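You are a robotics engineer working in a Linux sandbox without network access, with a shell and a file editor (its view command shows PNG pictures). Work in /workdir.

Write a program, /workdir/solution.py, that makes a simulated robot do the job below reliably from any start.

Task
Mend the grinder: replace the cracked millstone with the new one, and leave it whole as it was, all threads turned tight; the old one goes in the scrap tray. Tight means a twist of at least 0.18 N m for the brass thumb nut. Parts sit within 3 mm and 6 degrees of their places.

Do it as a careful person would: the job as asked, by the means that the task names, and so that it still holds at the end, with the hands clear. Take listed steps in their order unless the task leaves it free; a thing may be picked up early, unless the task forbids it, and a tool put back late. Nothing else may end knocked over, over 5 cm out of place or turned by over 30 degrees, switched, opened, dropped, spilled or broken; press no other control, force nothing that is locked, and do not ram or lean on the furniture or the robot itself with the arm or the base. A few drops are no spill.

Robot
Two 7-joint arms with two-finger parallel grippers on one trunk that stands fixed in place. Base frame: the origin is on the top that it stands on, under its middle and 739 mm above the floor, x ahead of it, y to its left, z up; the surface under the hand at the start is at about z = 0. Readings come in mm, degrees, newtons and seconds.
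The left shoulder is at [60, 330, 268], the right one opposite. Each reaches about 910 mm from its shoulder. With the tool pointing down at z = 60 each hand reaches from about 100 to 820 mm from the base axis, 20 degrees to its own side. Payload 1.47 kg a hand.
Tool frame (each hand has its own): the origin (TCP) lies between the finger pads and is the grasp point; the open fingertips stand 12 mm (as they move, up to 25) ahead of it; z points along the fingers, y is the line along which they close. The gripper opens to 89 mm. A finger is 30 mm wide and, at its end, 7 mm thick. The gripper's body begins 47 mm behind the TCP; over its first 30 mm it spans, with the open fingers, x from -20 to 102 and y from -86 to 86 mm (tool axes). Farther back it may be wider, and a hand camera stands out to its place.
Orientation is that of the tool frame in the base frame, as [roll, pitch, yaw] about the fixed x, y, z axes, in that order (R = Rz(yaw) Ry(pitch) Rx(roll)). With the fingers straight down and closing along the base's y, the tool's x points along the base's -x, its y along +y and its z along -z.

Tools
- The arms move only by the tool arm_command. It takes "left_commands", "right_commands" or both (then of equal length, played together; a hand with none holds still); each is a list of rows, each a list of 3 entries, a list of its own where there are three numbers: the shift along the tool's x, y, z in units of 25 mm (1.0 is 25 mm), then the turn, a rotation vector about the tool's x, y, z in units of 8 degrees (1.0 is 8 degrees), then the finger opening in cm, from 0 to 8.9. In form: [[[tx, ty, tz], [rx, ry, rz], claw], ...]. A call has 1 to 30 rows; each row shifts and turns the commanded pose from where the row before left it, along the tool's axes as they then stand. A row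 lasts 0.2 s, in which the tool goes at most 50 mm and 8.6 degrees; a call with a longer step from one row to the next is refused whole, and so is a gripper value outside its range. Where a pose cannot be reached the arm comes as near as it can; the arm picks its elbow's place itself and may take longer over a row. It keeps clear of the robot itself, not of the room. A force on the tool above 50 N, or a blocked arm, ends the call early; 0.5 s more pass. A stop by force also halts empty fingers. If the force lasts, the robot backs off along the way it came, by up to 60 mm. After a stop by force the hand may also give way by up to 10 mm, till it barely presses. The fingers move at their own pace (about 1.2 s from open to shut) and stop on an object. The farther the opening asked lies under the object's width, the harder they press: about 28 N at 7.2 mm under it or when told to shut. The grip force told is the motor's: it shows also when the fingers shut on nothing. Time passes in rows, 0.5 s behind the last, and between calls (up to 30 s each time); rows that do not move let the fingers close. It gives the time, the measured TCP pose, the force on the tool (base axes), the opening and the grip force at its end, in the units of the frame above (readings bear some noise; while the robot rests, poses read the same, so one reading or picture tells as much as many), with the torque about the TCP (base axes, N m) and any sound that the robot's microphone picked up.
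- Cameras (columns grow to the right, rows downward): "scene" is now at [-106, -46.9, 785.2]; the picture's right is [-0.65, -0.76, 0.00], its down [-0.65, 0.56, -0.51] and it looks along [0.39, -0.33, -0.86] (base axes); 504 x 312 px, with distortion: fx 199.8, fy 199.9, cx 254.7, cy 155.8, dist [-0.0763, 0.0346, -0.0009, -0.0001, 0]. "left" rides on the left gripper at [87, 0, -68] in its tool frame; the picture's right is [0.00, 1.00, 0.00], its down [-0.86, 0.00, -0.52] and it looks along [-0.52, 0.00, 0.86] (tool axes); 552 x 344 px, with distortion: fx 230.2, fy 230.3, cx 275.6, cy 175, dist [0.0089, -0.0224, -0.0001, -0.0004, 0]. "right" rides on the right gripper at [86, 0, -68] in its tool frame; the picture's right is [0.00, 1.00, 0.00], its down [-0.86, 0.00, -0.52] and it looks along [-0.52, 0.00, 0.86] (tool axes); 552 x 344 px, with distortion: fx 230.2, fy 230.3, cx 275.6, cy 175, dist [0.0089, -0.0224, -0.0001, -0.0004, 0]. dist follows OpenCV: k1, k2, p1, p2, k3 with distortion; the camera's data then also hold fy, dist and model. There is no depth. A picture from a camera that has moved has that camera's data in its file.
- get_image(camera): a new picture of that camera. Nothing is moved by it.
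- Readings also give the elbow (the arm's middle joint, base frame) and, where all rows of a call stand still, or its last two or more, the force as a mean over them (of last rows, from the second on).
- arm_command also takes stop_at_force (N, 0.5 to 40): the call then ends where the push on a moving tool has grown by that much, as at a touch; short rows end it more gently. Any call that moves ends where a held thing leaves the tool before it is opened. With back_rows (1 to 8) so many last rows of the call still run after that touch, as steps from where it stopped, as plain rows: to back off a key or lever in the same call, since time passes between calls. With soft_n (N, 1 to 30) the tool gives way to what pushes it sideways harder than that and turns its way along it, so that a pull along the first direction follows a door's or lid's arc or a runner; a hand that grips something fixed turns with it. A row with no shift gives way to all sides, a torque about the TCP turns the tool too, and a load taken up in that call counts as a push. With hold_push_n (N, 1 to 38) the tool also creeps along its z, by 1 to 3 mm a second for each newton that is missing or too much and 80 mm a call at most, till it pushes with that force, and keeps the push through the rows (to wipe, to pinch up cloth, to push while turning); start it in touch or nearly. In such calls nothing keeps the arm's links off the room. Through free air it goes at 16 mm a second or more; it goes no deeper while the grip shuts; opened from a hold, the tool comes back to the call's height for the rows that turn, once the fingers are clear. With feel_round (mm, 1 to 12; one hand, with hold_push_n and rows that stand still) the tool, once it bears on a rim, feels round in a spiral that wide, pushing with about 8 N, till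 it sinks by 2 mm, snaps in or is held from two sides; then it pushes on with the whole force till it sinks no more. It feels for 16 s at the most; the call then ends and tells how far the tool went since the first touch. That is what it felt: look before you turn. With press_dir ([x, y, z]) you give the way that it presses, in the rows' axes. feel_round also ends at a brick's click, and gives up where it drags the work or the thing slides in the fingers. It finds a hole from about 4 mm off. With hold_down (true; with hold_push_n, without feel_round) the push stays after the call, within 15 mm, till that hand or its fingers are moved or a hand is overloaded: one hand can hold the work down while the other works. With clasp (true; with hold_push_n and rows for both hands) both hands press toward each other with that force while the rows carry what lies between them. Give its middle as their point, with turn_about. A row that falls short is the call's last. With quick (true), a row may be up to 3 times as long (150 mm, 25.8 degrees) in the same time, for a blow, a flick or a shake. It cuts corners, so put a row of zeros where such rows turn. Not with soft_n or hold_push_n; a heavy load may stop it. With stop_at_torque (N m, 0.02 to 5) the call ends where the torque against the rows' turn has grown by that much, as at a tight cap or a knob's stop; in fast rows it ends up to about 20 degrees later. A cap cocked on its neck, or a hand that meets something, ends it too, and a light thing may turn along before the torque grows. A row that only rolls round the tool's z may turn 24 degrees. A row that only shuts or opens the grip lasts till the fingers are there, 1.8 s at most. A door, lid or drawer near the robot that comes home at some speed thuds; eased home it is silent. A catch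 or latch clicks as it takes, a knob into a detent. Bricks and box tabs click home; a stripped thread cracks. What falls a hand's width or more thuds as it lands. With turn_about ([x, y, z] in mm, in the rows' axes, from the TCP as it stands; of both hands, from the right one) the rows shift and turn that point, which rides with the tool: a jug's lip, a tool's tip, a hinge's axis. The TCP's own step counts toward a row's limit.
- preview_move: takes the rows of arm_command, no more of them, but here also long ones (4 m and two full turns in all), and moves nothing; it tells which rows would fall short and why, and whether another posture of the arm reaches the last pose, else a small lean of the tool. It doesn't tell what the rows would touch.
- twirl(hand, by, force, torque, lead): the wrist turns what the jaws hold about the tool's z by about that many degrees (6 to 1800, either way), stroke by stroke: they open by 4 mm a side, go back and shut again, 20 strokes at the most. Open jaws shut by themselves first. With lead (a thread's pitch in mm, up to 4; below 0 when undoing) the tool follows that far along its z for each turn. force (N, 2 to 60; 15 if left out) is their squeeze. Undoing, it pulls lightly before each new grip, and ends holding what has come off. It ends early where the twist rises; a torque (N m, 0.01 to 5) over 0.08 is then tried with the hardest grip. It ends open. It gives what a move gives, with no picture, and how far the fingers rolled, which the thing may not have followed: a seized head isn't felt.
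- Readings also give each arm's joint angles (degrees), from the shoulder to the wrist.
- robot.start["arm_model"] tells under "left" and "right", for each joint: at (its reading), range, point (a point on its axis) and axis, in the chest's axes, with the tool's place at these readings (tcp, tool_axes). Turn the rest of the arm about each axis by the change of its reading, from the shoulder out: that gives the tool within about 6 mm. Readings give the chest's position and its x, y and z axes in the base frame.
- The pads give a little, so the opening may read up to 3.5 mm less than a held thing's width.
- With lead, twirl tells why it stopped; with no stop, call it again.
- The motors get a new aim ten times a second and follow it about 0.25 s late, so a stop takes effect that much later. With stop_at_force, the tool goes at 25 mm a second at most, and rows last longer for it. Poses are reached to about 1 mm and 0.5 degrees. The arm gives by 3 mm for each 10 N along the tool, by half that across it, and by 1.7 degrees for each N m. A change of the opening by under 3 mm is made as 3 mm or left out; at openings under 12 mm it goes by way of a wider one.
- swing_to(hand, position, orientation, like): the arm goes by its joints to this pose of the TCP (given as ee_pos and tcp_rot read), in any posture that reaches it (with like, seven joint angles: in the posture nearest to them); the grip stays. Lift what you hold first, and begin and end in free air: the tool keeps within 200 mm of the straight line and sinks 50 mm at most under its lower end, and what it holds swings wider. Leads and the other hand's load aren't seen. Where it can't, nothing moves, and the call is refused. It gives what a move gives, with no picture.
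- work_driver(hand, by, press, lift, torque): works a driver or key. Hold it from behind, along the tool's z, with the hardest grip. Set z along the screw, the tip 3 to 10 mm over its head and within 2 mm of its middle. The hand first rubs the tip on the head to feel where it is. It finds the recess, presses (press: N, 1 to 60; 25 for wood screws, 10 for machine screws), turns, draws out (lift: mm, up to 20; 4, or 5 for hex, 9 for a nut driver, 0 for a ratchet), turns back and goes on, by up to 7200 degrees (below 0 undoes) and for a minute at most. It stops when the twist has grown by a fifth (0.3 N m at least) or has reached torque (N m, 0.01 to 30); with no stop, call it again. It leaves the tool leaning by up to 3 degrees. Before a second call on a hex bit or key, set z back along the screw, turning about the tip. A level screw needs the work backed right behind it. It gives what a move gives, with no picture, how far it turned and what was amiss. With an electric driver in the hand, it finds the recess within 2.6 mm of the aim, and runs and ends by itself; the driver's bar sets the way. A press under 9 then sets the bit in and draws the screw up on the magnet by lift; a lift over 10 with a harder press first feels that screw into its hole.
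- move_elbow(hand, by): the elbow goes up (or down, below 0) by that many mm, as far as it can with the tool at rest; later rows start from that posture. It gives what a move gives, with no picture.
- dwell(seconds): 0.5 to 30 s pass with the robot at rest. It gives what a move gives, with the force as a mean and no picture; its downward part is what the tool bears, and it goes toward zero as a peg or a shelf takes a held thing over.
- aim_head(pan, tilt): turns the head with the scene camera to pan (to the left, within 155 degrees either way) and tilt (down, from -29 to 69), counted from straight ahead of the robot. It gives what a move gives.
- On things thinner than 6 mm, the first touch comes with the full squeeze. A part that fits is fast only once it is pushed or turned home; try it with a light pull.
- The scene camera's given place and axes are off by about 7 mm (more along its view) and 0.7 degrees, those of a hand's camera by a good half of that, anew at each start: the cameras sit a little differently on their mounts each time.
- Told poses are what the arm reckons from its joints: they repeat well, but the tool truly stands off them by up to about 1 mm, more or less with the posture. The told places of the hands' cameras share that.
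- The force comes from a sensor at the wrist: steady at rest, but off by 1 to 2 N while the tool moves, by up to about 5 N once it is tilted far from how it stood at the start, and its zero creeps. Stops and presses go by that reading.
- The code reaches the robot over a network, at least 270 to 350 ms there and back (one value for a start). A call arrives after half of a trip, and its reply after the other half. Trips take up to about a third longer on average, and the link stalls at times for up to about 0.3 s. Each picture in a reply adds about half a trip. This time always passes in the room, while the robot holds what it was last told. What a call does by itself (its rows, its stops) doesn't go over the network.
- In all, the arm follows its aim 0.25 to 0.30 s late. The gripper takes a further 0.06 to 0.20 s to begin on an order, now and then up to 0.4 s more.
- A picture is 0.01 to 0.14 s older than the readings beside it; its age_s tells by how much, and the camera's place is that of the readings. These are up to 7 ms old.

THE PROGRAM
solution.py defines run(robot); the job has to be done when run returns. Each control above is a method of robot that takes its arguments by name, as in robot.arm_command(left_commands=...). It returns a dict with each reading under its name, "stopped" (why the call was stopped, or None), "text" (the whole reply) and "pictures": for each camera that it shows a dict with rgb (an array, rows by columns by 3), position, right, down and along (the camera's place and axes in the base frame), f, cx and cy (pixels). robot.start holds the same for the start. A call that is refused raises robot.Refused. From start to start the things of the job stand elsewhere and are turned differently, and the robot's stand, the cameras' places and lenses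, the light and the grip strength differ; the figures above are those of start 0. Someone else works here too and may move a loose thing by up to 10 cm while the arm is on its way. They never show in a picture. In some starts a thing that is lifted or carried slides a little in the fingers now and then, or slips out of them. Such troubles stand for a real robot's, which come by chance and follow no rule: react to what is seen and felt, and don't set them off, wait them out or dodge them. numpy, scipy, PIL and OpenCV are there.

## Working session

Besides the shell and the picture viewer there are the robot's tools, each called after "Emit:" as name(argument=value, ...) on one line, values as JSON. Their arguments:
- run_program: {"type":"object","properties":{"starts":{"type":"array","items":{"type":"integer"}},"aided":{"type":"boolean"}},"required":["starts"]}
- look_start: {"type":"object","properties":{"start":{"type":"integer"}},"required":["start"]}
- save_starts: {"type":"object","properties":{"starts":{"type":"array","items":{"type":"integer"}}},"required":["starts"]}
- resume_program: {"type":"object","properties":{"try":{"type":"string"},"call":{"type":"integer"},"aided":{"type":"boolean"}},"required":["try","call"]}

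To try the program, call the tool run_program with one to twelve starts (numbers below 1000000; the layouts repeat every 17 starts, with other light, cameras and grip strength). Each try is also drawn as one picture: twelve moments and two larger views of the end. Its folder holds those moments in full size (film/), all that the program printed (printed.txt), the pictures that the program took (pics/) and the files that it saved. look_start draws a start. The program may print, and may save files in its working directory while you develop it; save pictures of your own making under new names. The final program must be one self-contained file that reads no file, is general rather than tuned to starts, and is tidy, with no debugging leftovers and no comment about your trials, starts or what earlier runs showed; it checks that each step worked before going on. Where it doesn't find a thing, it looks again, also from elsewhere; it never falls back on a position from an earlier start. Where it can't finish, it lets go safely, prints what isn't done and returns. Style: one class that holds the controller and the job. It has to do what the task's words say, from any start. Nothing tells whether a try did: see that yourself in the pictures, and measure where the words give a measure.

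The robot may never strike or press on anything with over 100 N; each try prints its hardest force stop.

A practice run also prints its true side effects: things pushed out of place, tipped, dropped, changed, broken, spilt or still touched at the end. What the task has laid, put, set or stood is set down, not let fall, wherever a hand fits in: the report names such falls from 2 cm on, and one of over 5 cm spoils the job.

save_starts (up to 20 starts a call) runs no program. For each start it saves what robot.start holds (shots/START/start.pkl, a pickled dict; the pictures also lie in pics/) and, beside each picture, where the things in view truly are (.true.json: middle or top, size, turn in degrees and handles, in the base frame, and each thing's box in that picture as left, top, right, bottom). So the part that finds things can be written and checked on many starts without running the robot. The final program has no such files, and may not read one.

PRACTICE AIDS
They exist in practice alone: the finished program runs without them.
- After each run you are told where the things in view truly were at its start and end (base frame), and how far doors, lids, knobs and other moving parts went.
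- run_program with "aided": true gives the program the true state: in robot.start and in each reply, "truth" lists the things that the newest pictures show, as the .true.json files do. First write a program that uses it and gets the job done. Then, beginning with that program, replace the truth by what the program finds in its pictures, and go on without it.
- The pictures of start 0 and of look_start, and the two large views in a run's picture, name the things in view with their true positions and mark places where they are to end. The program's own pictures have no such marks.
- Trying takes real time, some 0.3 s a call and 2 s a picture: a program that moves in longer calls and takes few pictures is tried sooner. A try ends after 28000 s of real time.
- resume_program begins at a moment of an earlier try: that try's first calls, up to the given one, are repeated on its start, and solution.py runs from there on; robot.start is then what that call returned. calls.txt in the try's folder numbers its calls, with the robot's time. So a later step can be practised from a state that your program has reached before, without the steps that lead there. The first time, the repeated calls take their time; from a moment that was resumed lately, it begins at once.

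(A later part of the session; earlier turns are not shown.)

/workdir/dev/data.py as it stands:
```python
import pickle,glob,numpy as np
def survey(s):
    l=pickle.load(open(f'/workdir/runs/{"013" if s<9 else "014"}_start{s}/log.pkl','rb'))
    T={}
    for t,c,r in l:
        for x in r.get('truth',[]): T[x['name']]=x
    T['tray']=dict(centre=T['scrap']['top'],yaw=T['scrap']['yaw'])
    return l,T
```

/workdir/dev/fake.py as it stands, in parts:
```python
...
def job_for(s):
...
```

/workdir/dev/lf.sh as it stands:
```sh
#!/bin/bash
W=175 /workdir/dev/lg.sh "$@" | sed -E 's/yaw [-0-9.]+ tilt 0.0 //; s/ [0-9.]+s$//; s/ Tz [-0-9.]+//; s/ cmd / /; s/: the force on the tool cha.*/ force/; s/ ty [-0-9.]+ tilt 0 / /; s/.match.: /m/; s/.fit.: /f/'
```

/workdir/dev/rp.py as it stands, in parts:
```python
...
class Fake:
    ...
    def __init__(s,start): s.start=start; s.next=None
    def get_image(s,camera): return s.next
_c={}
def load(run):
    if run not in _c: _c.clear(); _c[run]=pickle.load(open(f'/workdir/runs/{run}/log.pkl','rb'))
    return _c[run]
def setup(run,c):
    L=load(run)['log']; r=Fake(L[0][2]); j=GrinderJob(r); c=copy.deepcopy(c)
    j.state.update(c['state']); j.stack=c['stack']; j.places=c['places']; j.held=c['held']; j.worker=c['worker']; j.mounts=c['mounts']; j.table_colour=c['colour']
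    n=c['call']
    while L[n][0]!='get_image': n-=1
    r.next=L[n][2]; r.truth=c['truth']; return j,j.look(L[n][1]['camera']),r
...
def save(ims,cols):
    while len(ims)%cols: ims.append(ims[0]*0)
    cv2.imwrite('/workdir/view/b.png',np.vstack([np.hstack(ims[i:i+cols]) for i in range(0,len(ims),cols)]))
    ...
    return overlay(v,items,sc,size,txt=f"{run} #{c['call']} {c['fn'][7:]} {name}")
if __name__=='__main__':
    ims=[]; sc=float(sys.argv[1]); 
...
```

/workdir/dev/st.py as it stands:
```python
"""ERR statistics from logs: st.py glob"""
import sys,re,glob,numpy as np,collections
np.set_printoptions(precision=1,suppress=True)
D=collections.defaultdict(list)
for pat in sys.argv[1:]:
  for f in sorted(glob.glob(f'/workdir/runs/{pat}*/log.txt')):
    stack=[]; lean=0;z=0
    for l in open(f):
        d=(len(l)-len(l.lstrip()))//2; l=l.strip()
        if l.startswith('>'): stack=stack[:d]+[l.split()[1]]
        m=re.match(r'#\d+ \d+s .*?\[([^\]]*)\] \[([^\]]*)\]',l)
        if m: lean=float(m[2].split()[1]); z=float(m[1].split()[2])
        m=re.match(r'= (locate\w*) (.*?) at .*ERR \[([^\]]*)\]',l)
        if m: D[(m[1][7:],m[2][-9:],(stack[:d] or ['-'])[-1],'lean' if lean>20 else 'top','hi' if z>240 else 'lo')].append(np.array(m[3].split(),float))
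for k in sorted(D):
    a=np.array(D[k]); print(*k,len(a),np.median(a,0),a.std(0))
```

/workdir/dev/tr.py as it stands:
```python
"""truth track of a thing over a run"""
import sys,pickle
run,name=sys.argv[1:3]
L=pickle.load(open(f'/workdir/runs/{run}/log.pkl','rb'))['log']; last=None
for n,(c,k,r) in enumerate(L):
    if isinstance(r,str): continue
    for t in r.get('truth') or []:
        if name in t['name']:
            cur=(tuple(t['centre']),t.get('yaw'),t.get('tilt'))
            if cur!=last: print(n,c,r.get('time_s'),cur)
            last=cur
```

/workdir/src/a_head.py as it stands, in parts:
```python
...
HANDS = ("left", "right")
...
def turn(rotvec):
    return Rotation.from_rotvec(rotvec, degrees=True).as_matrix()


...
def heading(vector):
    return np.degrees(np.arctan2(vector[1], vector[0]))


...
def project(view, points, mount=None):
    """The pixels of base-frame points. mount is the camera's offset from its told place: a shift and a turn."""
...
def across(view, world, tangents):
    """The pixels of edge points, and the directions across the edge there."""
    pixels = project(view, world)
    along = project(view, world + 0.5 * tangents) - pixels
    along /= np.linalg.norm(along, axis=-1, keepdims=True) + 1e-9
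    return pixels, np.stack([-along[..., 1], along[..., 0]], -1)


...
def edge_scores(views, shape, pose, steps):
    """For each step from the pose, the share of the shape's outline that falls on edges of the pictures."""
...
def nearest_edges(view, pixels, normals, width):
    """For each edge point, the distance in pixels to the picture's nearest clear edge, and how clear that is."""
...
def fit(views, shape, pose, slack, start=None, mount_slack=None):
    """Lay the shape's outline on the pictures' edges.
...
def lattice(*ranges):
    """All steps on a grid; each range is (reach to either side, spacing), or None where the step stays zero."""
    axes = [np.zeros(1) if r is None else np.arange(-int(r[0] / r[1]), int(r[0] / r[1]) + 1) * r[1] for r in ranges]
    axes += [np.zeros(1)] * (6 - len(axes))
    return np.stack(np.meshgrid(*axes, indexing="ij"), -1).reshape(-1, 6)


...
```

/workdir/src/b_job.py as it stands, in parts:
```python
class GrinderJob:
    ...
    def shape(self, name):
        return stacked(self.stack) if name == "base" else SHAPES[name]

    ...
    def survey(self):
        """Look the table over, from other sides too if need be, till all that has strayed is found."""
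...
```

View /workdir/view/b.png

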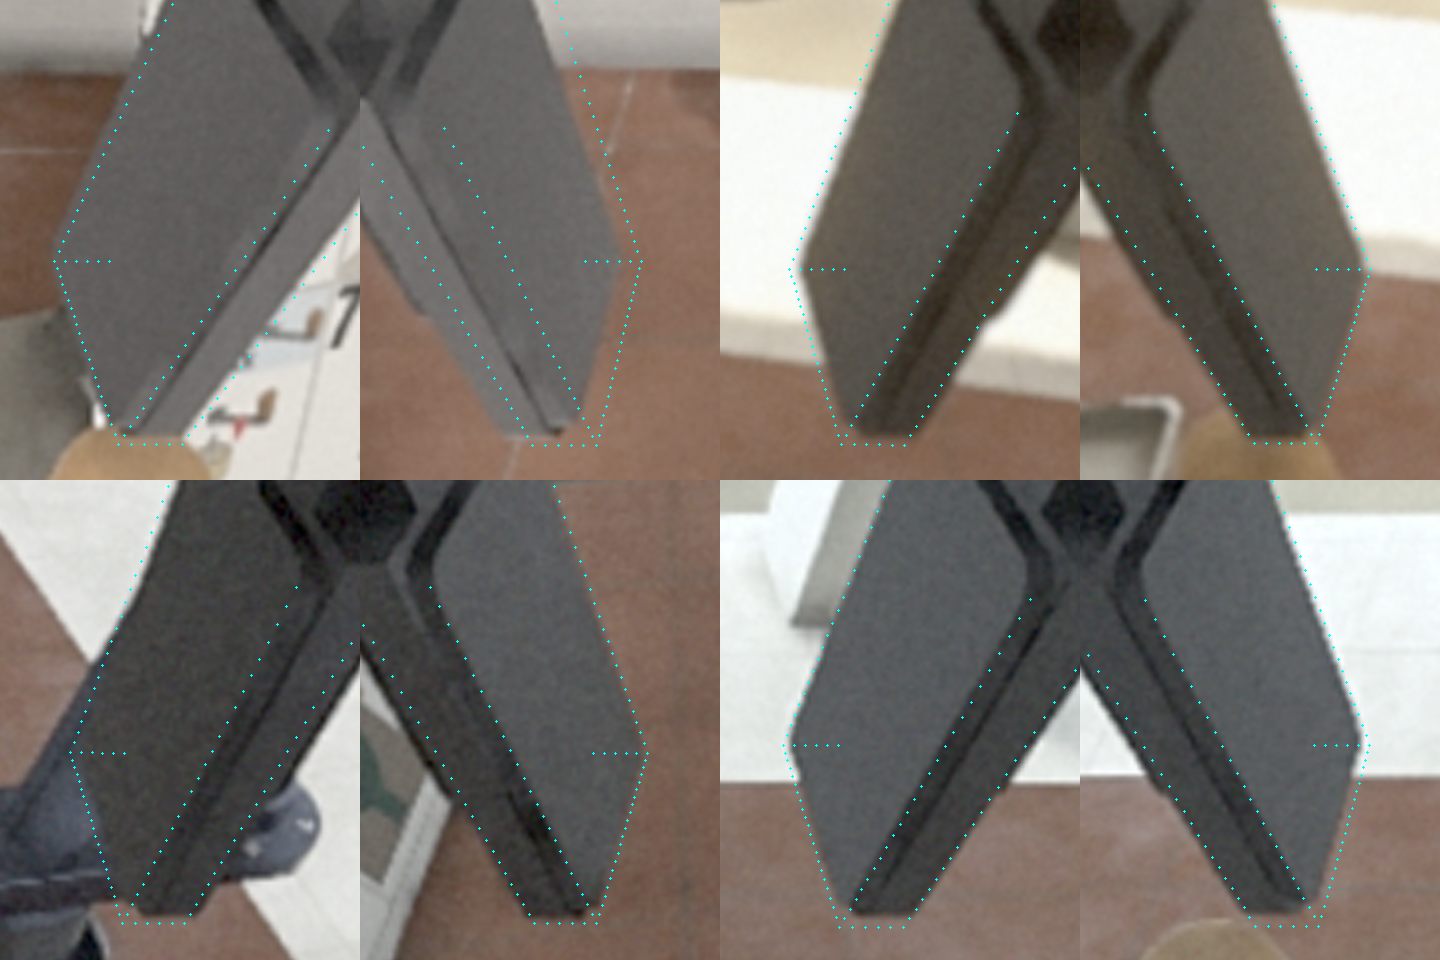

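```bash
cd /workdir && git init -q . 2>/dev/null; printf 'runs\nshots\nview\nstart0\n__pycache__\n*.pkl\n' > .gitignore; git add -A >/dev/null 2>&1; git -c user.name=d -c user.email=d@d commit -qm v1; cd dev && cat > t9.py <<'E'
from rp import *
import glob
_outline=outline
def outline(shape,eye,spacing):
    if 'lines' not in shape: return _outline(shape,eye,spacing)
    P,T=[],[]
    for a,b in shape['lines']:
        a,b=np.array(a,float),np.array(b,float); n=int(np.linalg.norm(b-a)/0.7)
        P.append(a+(b-a)*(np.arange(n)[:,None]+.5)/n); T.append(np.tile((b-a)/np.linalg.norm(b-a),(n,1)))
    return np.vstack(P),np.vstack(T)
def fingers(w,tip=11.3,th=7,hx=15,di=0.3):
    L=[]
    for s in(-1,1):
        y=s*(w+di); o=s*(w+th)
        L+=[((-hx,y,-22),(-hx,y,tip-2)),((-hx+2,y,tip),(hx-4,y,tip)),((hx,s*(w+2),tip),(hx,s*(w+th-1),tip)),((hx,o,tip-1),(hx,o,tip-12))]
    return dict(lines=L,turned=[],blocks=[])
V=[]
for r in sorted(glob.glob('/workdir/runs/01[78]*/log.pkl')):
    run=r.split('/')[-2]; D=load(run); L=D['log']
    if not D['ctx']: continue
    c=D['ctx'][0]
    for h in HANDS:
        if not c['mounts'][h].any(): continue
        vs=[]
        for n in [n for n in range(len(L)) if L[n][0]=='get_image' and L[n][1]['camera']==h][:5]:
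            m=n
            while L[m][0]=='get_image': m-=1
            j,v,_=setup(run,dict(c,call=n,state=L[m][2])); v.tl=v.tool; v.tool=None; vs.append(v)
        V.append((run,h,vs,c['mounts'][h].copy()))
def cal(v,m0,**k):
    sh=fingers(v.opening/2,**k); v.mount=m0.copy()
    pose,sc=v.tl,0
    steps=lattice((10,1),(10,1),(10,1)) if not m0[:3].any() else lattice((3,.7),(3,.7),(3,.7))
    s=edge_scores([v],sh,pose,steps); st=steps[s.argmax()]
    v.mount[:3]-=v.axes@(pose[1]@st[:3])
    _,sup,m=fit([v],sh,pose,np.zeros(6),mount_slack=(20,20,20,0,0,0))
    return m,sup,s.max()
if __name__=='__main__':
    from scipy.optimize import minimize
    ds=[]
    for run,h,vs,m0 in V:
        rs=[cal(v,m0) for v in vs]; d=np.array([r[0][:3]-m0[:3] for r in rs]); ds.append(np.median(d,0))
        print(run,h,m0,'diff',np.median(d,0),'sd',d.std(0),'first',d[0],'sup',np.round([r[1] for r in rs],2).tolist())
    print(np.median(ds,0),np.std(ds,0))
    # residual per segment
    for k in range(4):
        g=[]
        for run,h,vs,m0 in V:
            v=vs[1]; v.mount=cal(v,m0)[0]; sh=fingers(v.opening/2)
            for s in (0,1):
                P,T=outline(dict(lines=[sh['lines'][4*s+k]]),None,0); px,nm=across(v,P@v.tl[1].T+v.tl[0],T@v.tl[1].T); gap,cl=nearest_edges(v,px,nm,1.5); g.append(np.median(gap)*(2*s-1))
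        print(k,round(np.median(g),2),round(np.std(g),2))
E
python t9.py
```

```text
bash: git: command not found
Traceback (most recent call last):
  File "/workdir/dev/t9.py", line 42, in <module>
    rs=[cal(v,m0) for v in vs]; d=np.array([r[0][:3]-m0[:3] for r in rs]); ds.append(np.median(d,0))
        ~~~^^^^^^
  File "/workdir/dev/t9.py", line 34, in cal
    s=edge_scores([v],sh,pose,steps); st=steps[s.argmax()]
  File "<string>", line 208, in edge_scores
  File "<string>", line 169, in in_sight
  File "<string>", line 120, in outline
ValueError: need at least one array to concatenate
```

```bash
cd /workdir && rm -f .gitignore; mkdir -p bak && cp -r src bak/v1 && cd dev && sed -i 's/^def fingers/import rp; rp.outline=outline\ndef fingers/' t9.py && python t9.py
```

```text
017_start0 right [1.6 2.6 4.2 0.3 0.4 0. ] diff [ 0.1 -0.5 -0.3] sd [0.1 0.3 0.2] first [ 0.2 -1.1 -0.1] sup [0.82, 0.79, 0.82, 0.81, 0.84]
017_start1 right [-1.3  1.6 -2.6  0.2  0.7 -0.1] diff [ 0.1 -0.3 -0.7] sd [0.3 0.2 0.3] first [-0.1 -0.3 -1.1] sup [0.81, 0.8, 0.82, 0.82, 0.82]
017_start12 left [-0.2 -0.4 -4.5  0.   0.3 -0.4] diff [-1.2 -0.7  0. ] sd [0.4 0.6 0.3] first [-0.2 -1.5  0. ] sup [0.76, 0.84, 0.82, 0.9, 0.92]
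017_start8 left [ 6.1  5.1  5.3 -0.1 -0.1  0.1] diff [-1.6 -0.6 -0.2] sd [0.7 0.6 0.2] first [ 0.  -1.7 -0. ] sup [0.73, 0.8, 0.79, 0.85, 0.78]
018_start0 right [1.8 2.2 4.  0.3 0.4 0. ] diff [-0.1 -0.2 -0.2] sd [0.2 0.3 0.5] first [-0.5 -0.8 -0.2] sup [0.79, 0.82, 0.8, 0.8, 0.81]
018_start16 left [-0.5  2.2  1.3 -0.5  0.1 -0.2] diff [-0.9 -0.8  0.4] sd [0.5 0.5 0.2] first [ 0.  -1.4  0.4] sup [0.81, 0.82, 0.83, 0.85, 0.78]
018_start16 right [ 1.1 -3.7  1.6 -0.1 -0.  -0.1] diff [0.1 0.2 0.1] sd [0.3 0.1 0.1] first [ 0.2 -0.   0.1] sup [0.83, 0.72, 0.77, 0.8, 0.79]
018_start2 right [ 2.  -0.7  1.2 -0.2  0.1 -0.5] diff [-0.1  0.3 -0.2] sd [0.1 0.3 0.3] first [ 0.3 -0.2 -0.7] sup [0.8, 0.91, 0.85, 0.87, 0.79]
018_start3 right [-2.1 -2.9 -2.7 -0.4  0.3 -0.4] diff [ 0.1 -0.  -0.1] sd [0.2 0.2 0.2] first [-0.2 -0.1 -0.6] sup [0.77, 0.9, 0.8, 0.82, 0.76]
018_start6 right [-3.4  2.1  3.9 -0.2 -0.1  0.2] diff [ 0.  -0.1 -0.3] sd [0.2 0.2 0.2] first [ 0.  -0.3 -0.5] sup [0.78, 0.84, 0.81, 0.81, 0.83]
018_start7 right [-0.3 -0.8  2.2 -0.2  0.4 -0.2] diff [0.3 0.3 0.3] sd [0.2 0.3 0.2] first [ 0.3 -0.   0.3] sup [0.82, 0.95, 0.95, 0.95, 0.86]
018_start8 left [ 6.1  4.8  4.7 -0.2 -0.2  0.2] diff [-1.5 -0.   0.6] sd [0.6 0.6 0.2] first [ 0.1 -1.5  0.7] sup [0.73, 0.8, 0.82, 0.82, 0.81]
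018_start9 right [ 0.8 -1.4 11.6 -0.4  0.5  0. ] diff [-0.1 -0.3 -0.4] sd [0.2 0.1 0.2] first [-0.5 -0.4  0. ] sup [0.88, 0.85, 0.84, 0.84, 0.85]
[-0.1 -0.2 -0.2] [0.6 0.4 0.3]
0 -0.02 0.16
1 -0.01 0.16
2 0.97 0.55
3 -1.31 0.5
```

```bash
cd /workdir/dev && python - <<'E'
from rp import *
for run in ('018_start8','018_start7'):
    L=load(run)['log']; k=0
    for n in range(len(L)):
        if L[n][0]=='get_image' and L[n][1]['camera']!='scene':
            h=L[n][1]['camera']; m=n
            while L[m][0]=='get_image': m-=1
            rep=L[m][2]; p=np.array(rep[h+'_ee_pos']); R=Rotation.from_euler('xyz',rep[h+'_tcp_rot'],degrees=True).as_matrix(); pic=L[n][2]['pictures'][h]
            A=np.array([pic['right'],pic['down'],pic['along']])
            k+=1
            if k<12 or k%5==0: print(run,n,h,L[m][0][:5],(np.array(pic['position'])-p)@R,np.degrees(Rotation.from_matrix((A@R)@np.array([[0,1,0],[-0.857,0,-0.5153],[-0.5153,0,0.857]]).T).as_rotvec()).round(2).tolist(),round(heading(R[:,1])+90),pic.get('age_s'))
    print(L[n-1][2].keys() if 0 else '', pic['position'],pic['right'])
E
```

```text
018_start8 3 left arm_c [ 85.6  -0.1 -68.8] [0.11, 0.02, 0.03] 67 0.106
018_start8 4 right arm_c [ 86.1  -0.2 -67.6] [0.04, 0.05, -0.05] 53 0.095
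018_start8 8 left swing [ 87.2   1.3 -67.9] [0.14, 0.02, 0.04] -44 0.102
018_start8 10 left arm_c [ 87.    1.6 -68. ] [0.12, 0.0, 0.03] -44 0.105
018_start8 12 left swing [ 86.8   1.3 -67.9] [0.12, -0.03, 0.04] -30 0.11
018_start8 14 left swing [ 86.    1.7 -67.8] [0.14, 0.06, -0.13] 1 0.097
018_start8 16 left swing [ 85.2   0.5 -67.9] [0.18, 0.05, -0.1] 44 0.109
018_start8 18 left swing [ 87.9  -0.8 -68. ] [0.12, -0.07, 0.07] 228 0.118
018_start8 21 left arm_c [ 87.1   1.6 -68.2] [0.14, 0.05, 0.01] -45 0.105
018_start8 23 left arm_c [ 87.9   1.8 -67.7] [0.19, -0.01, 0.06] -44 0.096
018_start8 98 left arm_c [ 85.2   0.6 -67.7] [0.12, -0.0, 0.02] 46 0.114
018_start8 113 left arm_c [ 88.2  -0.7 -68. ] [0.11, -0.03, -0.02] 224 0.097
018_start8 128 left arm_c [ 86.9   1.6 -68.1] [0.08, 0.03, -0.01] -44 0.115
018_start8 144 left arm_c [ 87.    1.6 -68.1] [0.13, 0.02, -0.01] -44 0.118
018_start8 160 left arm_c [ 86.6   1.3 -68.8] [0.09, -0.07, 0.03] -44 0.106
018_start8 176 left arm_c [ 86.8   1.8 -68.4] [0.17, -0.02, 0.01] -44 0.116
018_start8 190 left arm_c [ 86.6   1.8 -67.8] [0.15, 0.09, 0.0] -30 0.107
018_start8 230 left arm_c [ 86.9   1.5 -67.9] [0.21, 0.04, 0.03] -44 0.11
018_start8 251 left arm_c [ 86.9   1.3 -68.3] [0.17, 0.04, 0.01] -44 0.109
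018_start8 273 left arm_c [ 86.7   1.4 -67.6] [0.04, 0.02, -0.02] -67 0.09
 [325.3 186.7 356.8] [ 0.7 -0.7  0. ]
018_start7 3 left arm_c [ 85.9  -0.6 -68.6] [0.17, -0.01, 0.01] -54 0.021
018_start7 4 right arm_c [ 86.6   0.1 -67.2] [0.28, 0.07, -0.08] -20 0.045
018_start7 8 right swing [ 86.6  -0.4 -67.7] [0.05, 0.02, 0.12] 56 0.021
018_start7 10 right arm_c [ 86.7   0.  -67. ] [0.17, 0.08, 0.13] 56 0.042
018_start7 12 right swing [ 86.7   0.5 -67.3] [0.12, 0.15, 0.04] 70 0.034
018_start7 14 right swing [ 86.2   0.2 -67.6] [0.03, 0.09, -0.04] 102 0.05
018_start7 16 right swing [ 86.4   0.4 -67.7] [-0.03, 0.02, -0.13] 144 0.029
018_start7 18 right swing [ 86.8   0.1 -67.3] [0.28, 0.01, 0.04] -32 0.026
018_start7 21 right arm_c [ 86.9  -0.2 -67.6] [0.12, -0.1, 0.06] 56 0.053
018_start7 23 right arm_c [ 86.7   0.4 -67.4] [0.05, 0.13, 0.06] 58 0.033
018_start7 98 right arm_c [ 86.6   0.2 -67.2] [0.01, -0.02, 0.03] 148 0.051
018_start7 112 right arm_c [ 86.7   0.3 -67.4] [0.05, 0.03, 0.05] 134 0.051
018_start7 127 right arm_c [ 87.    0.2 -67.3] [0.14, -0.01, 0.15] 58 0.027
018_start7 143 right arm_c [ 86.6  -0.1 -67.8] [0.1, 0.04, 0.1] 58 0.03
018_start7 159 right arm_c [ 86.7  -0.  -67.7] [0.06, 0.06, 0.11] 58 0.053
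018_start7 176 right arm_c [ 86.7  -0.2 -67.8] [0.1, -0.0, 0.08] 58 0.028
018_start7 209 right arm_c [ 86.8   0.1 -67.2] [0.14, 0.0, 0.09] 58 0.026
018_start7 243 right arm_c [ 86.3   0.3 -67.9] [0.0, -0.04, 0.03] 101 0.041
018_start7 266 right arm_c [ 87.1   0.2 -67.5] [0.23, 0.09, 0.12] 58 0.036
018_start7 288 right arm_c [ 86.6   0.4 -67.9] [-0.02, 0.02, -0.01] 146 0.031
 [187.3 -75.6 356.2] [ 1.  -0.2 -0. ]
```

```bash
cd /workdir/dev && cat > t10.py <<'E'
from fake import *
np.set_printoptions(precision=1,suppress=True,linewidth=200)
import fake,time
_outline=outline
def outline(shape,eye,spacing):
    if 'lines' not in shape: return _outline(shape,eye,spacing)
    P,T=[],[]
    for a,b in shape['lines']:
        a,b=np.array(a,float),np.array(b,float); n=max(int(np.linalg.norm(b-a)/spacing*3),1)
        P.append(a+(b-a)*(np.arange(n)[:,None]+.5)/n); T.append(np.tile((b-a)/np.linalg.norm(b-a),(n,1)))
    return np.vstack(P),np.vstack(T)
fake.outline=outline
def fingers(w,tip=11.3,th=7.6,hx=15,di=0.3):
    L=[]
    for s in(-1,1):
        y=s*(w+di); o=s*(w+th)
        L+=[((-hx,y,-22),(-hx,y,tip-2)),((-hx+2,y,tip),(hx-4,y,tip)),((hx,s*(w+2),tip-.6),(hx,s*(w+th-1.5),tip-.6)),((hx,o,tip-2),(hx,o,tip-12))]
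    return dict(lines=L,turned=[],blocks=[])
A=turn([0,0,0])@np.array([[0,1,0],[-np.cos(np.radians(31)),0,-np.sin(np.radians(31))],[-np.sin(np.radians(31)),0,np.cos(np.radians(31))]])
res=[[] for _ in range(4)]
for s in range(17):
    j,V,T=job_for(s); out={}; t0=time.time()
    l,_=survey(s); cams=[c for t,c,r in l[1:]]; vs=[v for t in V for v in V[t]]
    for v in vs:
        if v.tool is None: continue
        h='left' if v.mount is j.mounts['left'] else 'right'
        R=v.axes.T@A; pose=(v.position-R@[86.5,0,-68],R); v.tool=None; v.mount=np.zeros(6); sh=fingers(44.4)
        for rng in ((14,2),(2,.7)):
            steps=lattice(rng,rng,rng); sc=edge_scores([v],sh,pose,steps)
            v.mount[:3]-=v.axes@(pose[1]@steps[sc.argmax(),:3])
        _,sup,m=fit([v],sh,pose,np.zeros(6),mount_slack=(20,20,20,0,0,.5)); v.mount=m
        out.setdefault(h,[]).append(np.r_[m[[0,1,2,5]],sup,sc.max()])
        for k in range(4):
          for q in (0,1):
            P,Tt=outline(dict(lines=[sh['lines'][4*q+k]]),None,2); px,nm=across(v,P@R.T+pose[0],Tt@R.T); gap,cl=nearest_edges(v,px,nm,1.5); res[k].append(np.median(gap)*(2*q-1))
    print(s,*[f'{h} {len(a)} med {np.median(a,0)[:4]} maxdev {np.abs(a-np.median(a,0)).max(0)[:4]} minsup {np.min(a,0)[4]:.2f}' for h,a in out.items()],round(time.time()-t0,1))
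print([(round(np.median(g),2),round(np.std(g),2)) for g in res])
E
python t10.py
```

```text
0 left 1 med [-1.2 -0.3 -2.7  0.1] maxdev [0. 0. 0. 0.] minsup 0.96 right 7 med [2.6 1.4 4.3 0.1] maxdev [0. 0. 0. 0.] minsup 0.96 0.4
1 left 7 med [-0.2 -0.1 -4.1  0.2] maxdev [0.1 0.1 0.2 0.1] minsup 0.85 right 1 med [ 0.5  0.7 -2.8 -0.1] maxdev [0. 0. 0. 0.] minsup 0.97 0.4
2 left 1 med [-1.4 -5.3 -3.5 -0.3] maxdev [0. 0. 0. 0.] minsup 0.88 right 7 med [ 2.2 -0.4  1.2 -0.5] maxdev [0.1 0.1 0.2 0.1] minsup 0.93 0.4
3 left 1 med [ 2.1  3.3 -0.9 -0.1] maxdev [0. 0. 0. 0.] minsup 0.93 right 7 med [-1.2 -2.1 -3.1 -0.2] maxdev [3.2 3.6 8.7 0.1] minsup 0.63 0.4
4 left 1 med [ 4.1 -0.1 -6.3  0.2] maxdev [0. 0. 0. 0.] minsup 0.99 right 7 med [-1.1  1.8  2.2 -0.1] maxdev [ 5.5  4.4 13.3  0.4] minsup 0.62 0.4
5 left 1 med [-0.9  0.7 -1.1  0.3] maxdev [0. 0. 0. 0.] minsup 0.94 right 7 med [2.6 2.  1.6 0.5] maxdev [0.  0.1 0.1 0.1] minsup 0.97 0.4
6 left 1 med [ 0.5  0.2  0.  -0.2] maxdev [0. 0. 0. 0.] minsup 0.95 right 7 med [-3.6  2.2  3.7  0.1] maxdev [0.1 0.  0.1 0. ] minsup 0.96 0.4
7 left 1 med [-1.7 -1.2 -5.2 -0.1] maxdev [0. 0. 0. 0.] minsup 0.96 right 7 med [ 0.9 -0.6  2.6 -0.1] maxdev [0.1 0.1 0.2 0.1] minsup 0.91 0.4
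8 left 7 med [5.6 5.1 5.  0. ] maxdev [0.1 0.1 0.1 0.1] minsup 0.94 right 1 med [-6.   0.2 -1.8  0.3] maxdev [0. 0. 0. 0.] minsup 0.99 0.4
9 left 1 med [-0.1  0.6 -1.2  0.2] maxdev [0. 0. 0. 0.] minsup 0.97 right 7 med [ 1.7 -0.8 11.6  0.3] maxdev [3.5 3.1 8.2 0.4] minsup 0.83 0.4
10 left 1 med [ 0.9  0.7  8.6 -0. ] maxdev [0. 0. 0. 0.] minsup 0.95 right 7 med [-3.6 -3.3  3.2  0. ] maxdev [0.2 0.1 0.1 0.1] minsup 0.94 0.4
11 left 7 med [ 1.   1.1  5.6 -0. ] maxdev [0.1 0.1 0.1 0. ] minsup 0.89 right 1 med [ 2.4 -0.5 -0.4 -0.2] maxdev [0. 0. 0. 0.] minsup 0.98 0.5
12 left 7 med [ 0.6 -0.9 -4.6 -0.1] maxdev [0.1 0.1 0.1 0. ] minsup 0.96 right 1 med [ 0.5 -0.5  8.3 -0.4] maxdev [0. 0. 0. 0.] minsup 0.91 0.4
13 left 7 med [-0.3  1.6 -0.3  0.2] maxdev [0.  0.1 0.1 0. ] minsup 0.93 right 1 med [ 0.4 -0.7  4.2  0. ] maxdev [0. 0. 0. 0.] minsup 0.94 0.4
14 left 1 med [ 0.4 -2.9 -0.4 -0.1] maxdev [0. 0. 0. 0.] minsup 0.91 right 7 med [ 2.6  3.7 -9.8  0.1] maxdev [0.1 0.1 0.2 0.1] minsup 0.96 0.4
15 left 1 med [ 2.5  3.2 -2.8 -0. ] maxdev [0. 0. 0. 0.] minsup 0.96 right 7 med [ 2.8 -4.3  0.8  0.3] maxdev [0.1 0.  0.  0.1] minsup 0.84 0.4
16 left 7 med [-0.2  3.2  1.1 -0.1] maxdev [0.1 0.  0.1 0.1] minsup 0.95 right 1 med [ 1.  -3.7  1.7 -0. ] maxdev [0. 0. 0. 0.] minsup 0.98 0.4
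[(np.float64(-0.04), np.float64(0.13)), (np.float64(-0.02), np.float64(0.08)), (np.float64(0.05), np.float64(0.35)), (np.float64(-0.11), np.float64(0.27))]
```

```bash
cd /workdir
dev/lf.sh 018_start7 270 | cut -c1-230 | awk 'NR<34 || NR>62' | head -70; grep -A1 twirl runs/018_start7/log.txt | cut -c1-500
```

```text
 #270 638s r n=15 saf=4.0 [369.7 131. 26.7] [55.9 -0.1 -0.2] F [-0.3 -0.5 0.3] op 42.3 
 #271 639s r n=1 [369.7 130.9 26.9] [56. -0.1 -0.2] F [-0.1 -0.5 0.2] op 19.1 
 #272 641s r n=5 [369.8 131.4 97.2] [56. -0.1 0.3] F [-0.2 -0.5 -0.7] op 19.1 
> put_on
 #273 646s r n=21 [166.2 -158.7 276.7] [134.1 -0.3 -0.5] F [-0.1 -0.7 -0.7] op 19.1 
 = locate_load crank at [165.5 -158.3 249.6] yaw -45.8 tilt 0.3 ERR [0.1 0.3 -0.5] {f0.65} off [0.6 0. 27.1]
 = locate_base base at [166.2 -158.2 -0.1] ERR [0.5 -0.7 -0.1] {m0.79, f0.65}
 #275 651s r n=28 saf=2 [166.4 -158.7 236.2] [135. -0. 0.1] F [-0.6 -0.8 0.1] op 19.1 STOP row 16  force
 #276 653s r n=21 saf=2 [166.6 -158.2 236.7] [135. -0. 0.1] F [-0.6 -0.4 0.6] op 19.1 STOP row 8 : force
 #277 658s r n=22 saf=2 [166.9 -159.3 225.8] [134.5 -0.5 -0. ] F [-0.4 -0.5 0.6] op 19.1 STOP row 20  force
 > release_seated
 #278 660s r n=1 [166.9 -159.3 225.8] [134.5 -0.5 -0. ] F [-0.3 -0.2 0.2] op 34.5 
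 #279 661s r n=4 [167. -159.3 271.2] [134.6 -0.5 0. ] F [-0.4 -0.4 -0.3] op 34.5 
 = locate_base base at [166.2 -158.1 0. ] ERR [0.5 -0.8 0. ] {m0.73, f0.66}
 = locate_mounted crank at [166.2 -158.2 199.1] yaw -45.6 tilt 5.9 ERR [-0. 0.4 -0.9] ty -45.0 tilt 5 {f0.55}
 #281 663s r n=1 [167. -159.3 275.3] [134.5 -0.5 0. ] F [-0.2 -0.4 -0.1] op 42.3 
> fetch nut
 > pick nut right 0
 #282 667s r n=12 [250.6 10.9 97.2] [60.7 -0. -0.1] F [0. -0.9 0. ] op 48.4 
 = locate nut at [250.4 10.4 -0.1] ERR [0.6 -0.1 -0.1] {m0.98, f0.76}
 #284 671s r n=16 saf=4.0 [250.5 10.8 27. ] [60.9 -0.1 0.4] F [0. -0.4 0.2] op 48.4 
 #285 673s r n=1 [250.5 10.8 27.1] [60.9 -0.1 0.4] F [-0.2 -0.6 0.1] op 26.1 
 #286 675s r n=5 [250.5 9.8 96.4] [60.9 -0.2 -0.1] F [-0.1 -0.5 -1.1] op 26.1 
> put_on
 #287 679s r n=18 [166.5 -157.8 287.6] [146.4 -0.2 0. ] F [-0.4 -0.1 -0.7] op 26.1 
 = locate_load nut at [166.6 -158. 260.3] yaw 146.4 tilt 0.4 ERR [0.3 0.2 -0.7] {f0.7} off [-0.3 -0.1 27.3]
 = locate_base base at [166.2 -158. 0. ] ERR [0.4 -0.9 0. ] {m0.76, f0.65}
 #289 684s r n=18 saf=2 [166. -158.3 243.8] [146.3 -0.1 -0.1] F [-0.4 -1.1 0.1] op 26.1 STOP row 17  force
 > start_thread
 #290 687s r n=9 hold_push_n=3 [166.6 -158.9 243.7] [-29. -0. 0.1] F [1.7 -3.6 1.3] op 26.1 
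 #291 688s r n=10 saf=4 [166.6 -158.9 243.7] [-29.3 -0.1 0.1] F [2. -3.4 1. ] op 26.1 STOP row 4 : force
 #292 690s r n=1 [166.1 -158.2 243.6] [-28.8 -0.1 0.1] F [0.3 -0.7 -0.2] op 41.2 
 > run_down
 #322 758s r n=1 [167.4 -159.3 240.2] [-32.1 -0.4 0.1] F [0. -0.3 -0.2] op 39.1 
 #323 760s r n=9 [165.6 -158.2 240.9] [143.4 -0. 0.1] F [0. -0.3 0.2] op 39.1 
 #324 762s r n=1 [165.6 -158.3 240.7] [148.3 0.3 0. ] F [0.6 0. 0. ] op 39.1 
 #325 763s r n=1 [165.6 -158.2 240.7] [148.2 0.3 -0. ] F [0.4 0.1 0.1] op 26.1 
 #326 768s r n=10 stop_at_torque=0.08 [166.8 -158.9 240.4] [-32.2 -0. -0. ] F [2.2 -3.1 0.1] op 26.1 
 #327 770s r n=1 [166.8 -158.9 240.3] [-32.4 -0.1 0. ] F [0.1 -0.1 0.3] op 39.1 
 #328 772s r n=9 [166.3 -158.2 240.1] [143.6 -0. -0. ] F [-0.4 -0.3 0.4] op 39.1 
 #329 774s r n=1 [166.3 -158.1 240.4] [148.3 0.1 0.1] F [0.1 -0.1 -0.1] op 39.1 
 #330 775s r n=1 [166.1 -158.4 240.4] [148.2 0.1 0. ] F [-1.1 -2.3 0.4] op 26.1 
 #331 779s r n=10 stop_at_torque=0.08 [166.6 -158.7 239.9] [-31.9 -0. 0.1] F [4.2 -2.8 0. ] op 26.1 
 #332 781s r n=1 [166.6 -158.7 239.8] [-32.3 -0. 0.1] F [-0.2 -0.3 0. ] op 39.1 
 #333 784s r n=9 [166. -158.2 240.3] [143.9 -0. 0. ] F [0.2 -0.1 -0.2] op 39.1 
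 #334 785s r n=1 [166.1 -158.3 239.4] [148.1 0.2 -0. ] F [0.2 -0.5 0.1] op 39.1 
 #335 787s r n=1 [166. -158.4 239.4] [148. 0.2 -0.1] F [0. -1.1 0.3] op 26.1 
 #336 791s r n=10 stop_at_torque=0.08 [166.4 -158.8 239.1] [-32.3 -0.1 0. ] F [3.8 -2.3 0.2] op 26.1 
 #337 793s r n=1 [165.8 -158.1 240. ] [-31.9 -0.1 -0. ] F [0.1 0. 0. ] op 39.1 
 #338 796s r n=9 [165.9 -158. 239.4] [143.4 -0. 0. ] F [0.1 -0.1 0.2] op 39.1 
 #339 796s r n=1 [166. -158. 239.5] [148.3 0.1 0.1] F [0. -0.5 0.2] op 39.1 
 #340 798s r n=1 [165.8 -158.4 239.4] [148.4 0.1 -0. ] F [-0.7 -2.1 0.4] op 26.1 
 #341 803s r n=10 stop_at_torque=0.08 [166.5 -158.9 239. ] [-31.9 -0.2 0.1] F [3.8 -2. 0. ] op 26.1 
 #342 804s r n=1 [166. -158.4 239.5] [-31.7 -0.2 0. ] F [0.4 -0.4 0.4] op 39.1 
 #343 807s r n=9 [166.5 -158.4 239.4] [143.7 0.1 0.1] F [-0.1 -0.7 0.3] op 39.1 
 #344 808s r n=1 [165.9 -157.8 238.9] [147.8 0.2 -0.3] F [0.2 -0.1 0.3] op 39.1 
 #345 810s r n=1 [165.7 -158.2 238.6] [148.2 0.2 -0.4] F [-0.6 -1.4 0.6] op 26.1 
 #346 813s r n=10 stop_at_torque=0.08 [166.9 -159. 238.4] [-30.3 -0. -0.1] F [-1.2 -0.9 1.3] op 26.1 STOP row 10 : the torque grew by the amoun
 #347 815s r n=1 [166.8 -159.1 238.3] [-30.1 -0. -0.1] F [-0.2 0. 0.2] op 39.1 
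 #348 817s r n=6 [167.1 -158.9 238.2] [83.4 -0. -0.2] F [0.2 -0.5 0.1] op 39.1 
 #349 818s r n=1 [166. -159.1 238.5] [88.4 0.1 0.1] F [0. -0.5 0.3] op 39.1 
 #350 831s twirl r by=180 force=40 torque=0.26 lead=1 [166. -159. 238.2] [75.7 -0.2 0. ] F [0.3 -0.2 0.2] op 41.5 STOP the twist at the wrist rose to the torque asked
 fingers rolled: 10.0 | strokes: 2
 #351 833s r n=1 [166. -159. 238.2] [75.7 -0.2 0. ] F [0.2 -0.4 -0.1] op 48.7 
 #352 834s r n=4 [166. -159.3 288.4] [75.7 -0.3 0. ] F [0. 0.1 -0.2] op 48.7 
 = locate_base base at [165.9 -158.1 0.1] ERR [-0.1 0.1 0.1] {m0.8, f0.74}
 = locate_mounted nut at [165.7 -157.9 210.6] ERR [0.1 0.3 -0.4] {f0.75}
#354 840s r n=21 [342. -432.2 599.8] [-19.7 -30.7 -0.1] F [-0.5 -2. 0. ] op 48.7 
    #25 88s twirl r by=-40 force=40 lead=-1 [ 166.2 -158.6  238.2] [97.4  0.   0. ] F [-0.2  0.1  0.6] Tz -0.01 op 41.2 
         fingers rolled: -40.0 | strokes: 2
--
      #350 831s twirl r by=180 force=40 torque=0.26 lead=1 [ 166.  -159.   238.2] [75.7 -0.2  0. ] F [ 0.3 -0.2  0.2] Tz -0.01 op 41.5 STOP the twist at the wrist rose to the torque asked for
           fingers rolled: 10.0 | strokes: 2
```

```bash
cd /workdir/dev && python - <<'E'
from rp import *
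run='018_start2'; D=load(run); L=D['log']; c=[c for c in D['ctx'] if c['call']<116][-1]; ims=[]
for n in (116,121,122,123):
    m=n
    while L[m][0]=='get_image': m-=1
    j,v,_=setup(run,dict(c,call=n,state=L[m][2])); cen=project(v,np.array([225,155,10.])); sc=2 if n==116 else 6; S=180
    M=np.array([[-sc,0,S+sc*cen[0]],[0,-sc,S+sc*cen[1]]],float)
    ims.append(cv2.warpAffine(v.rgb[...,::-1].astype(np.uint8),M,(2*S,2*S),flags=cv2.INTER_CUBIC))
    t=v.tints; tt=np.stack([t['pale'],t['green']+t['brass']*.7,t['brass']+.3*t['table']],-1).clip(0,1)
    ims.append(cv2.warpAffine((tt*255).astype(np.uint8),M,(2*S,2*S),flags=cv2.INTER_CUBIC))
save(ims,4)
E
sed -n 270,300p ../runs/018_start9/log.txt | cut -c1-170 | grep -v '^ *#.*pic'
```

```text
      #189 464s cmd r n=1 [580.   41.9  36.5] [125.5  38.    0.2] F [-0.3  0.1 -1.3] Tz 0.01 op 72.3 
      #190 466s cmd r n=5 [580.5  41.7 105.8] [125.5  38.2  -0.2] F [-0.3 -0.1 -1.4] Tz 0.03 op 72.3 
      = locate cracked millstone at [580.2  41.4   0.2] yaw 125.5 tilt 0.0 ERR [ 1.  -1.   0.2] true yaw 25.0 tilt 0 {'match': 0.79, 'fit': 0.76}  0.0s
  > survey
    #192 468s cmd l n=1 [230.4  83.6 599.8] [-55.6 -31.1   0.1] F [ 0.6  1.3 -1.4] Tz -0.09 op 88.9 
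    #193 469s aim_head r pan=-33.2 tilt=60.9 [580.5  41.6 105.7] [125.5  38.2  -0.2] F [-0.3  0.  -1.3] Tz 0.02 op 72.3 
    #197 478s cmd l n=6 [340.9 226.2 600.3] [-20.4 -31.   -0.2] F [ 0.7  1.2 -1.2] Tz -0.11 op 88.9 
    #198 480s aim_head r pan=1.7999999999999972 tilt=60.9 [580.5  41.6 105.7] [125.5  38.2  -0.2] F [-0.4  0.  -1.4] Tz 0.02 op 72.3 
    #202 493s cmd l n=11 [ 59.6  29.2 601.6] [-90.1 -31.2   0.1] F [ 0.   1.4 -1.3] Tz 0.0 op 88.9 
    #203 496s aim_head r pan=-68.2 tilt=60.9 [580.4  41.7 105.7] [125.5  38.2  -0.2] F [-0.3  0.  -1.4] Tz 0.02 op 72.3 
    !! survey RuntimeError("can't find the tray") 
  !! regain RuntimeError("can't find the tray") 
Traceback (most recent call last):
  File "solution.py", line 1419, in run
    try: job.run()
         ~~~~~~~^^
  File "solution.py", line 1301, in run
    self.advance()
    ~~~~~~~~~~~~^^
  File "solution.py", line 1279, in advance
    self.regain()
```

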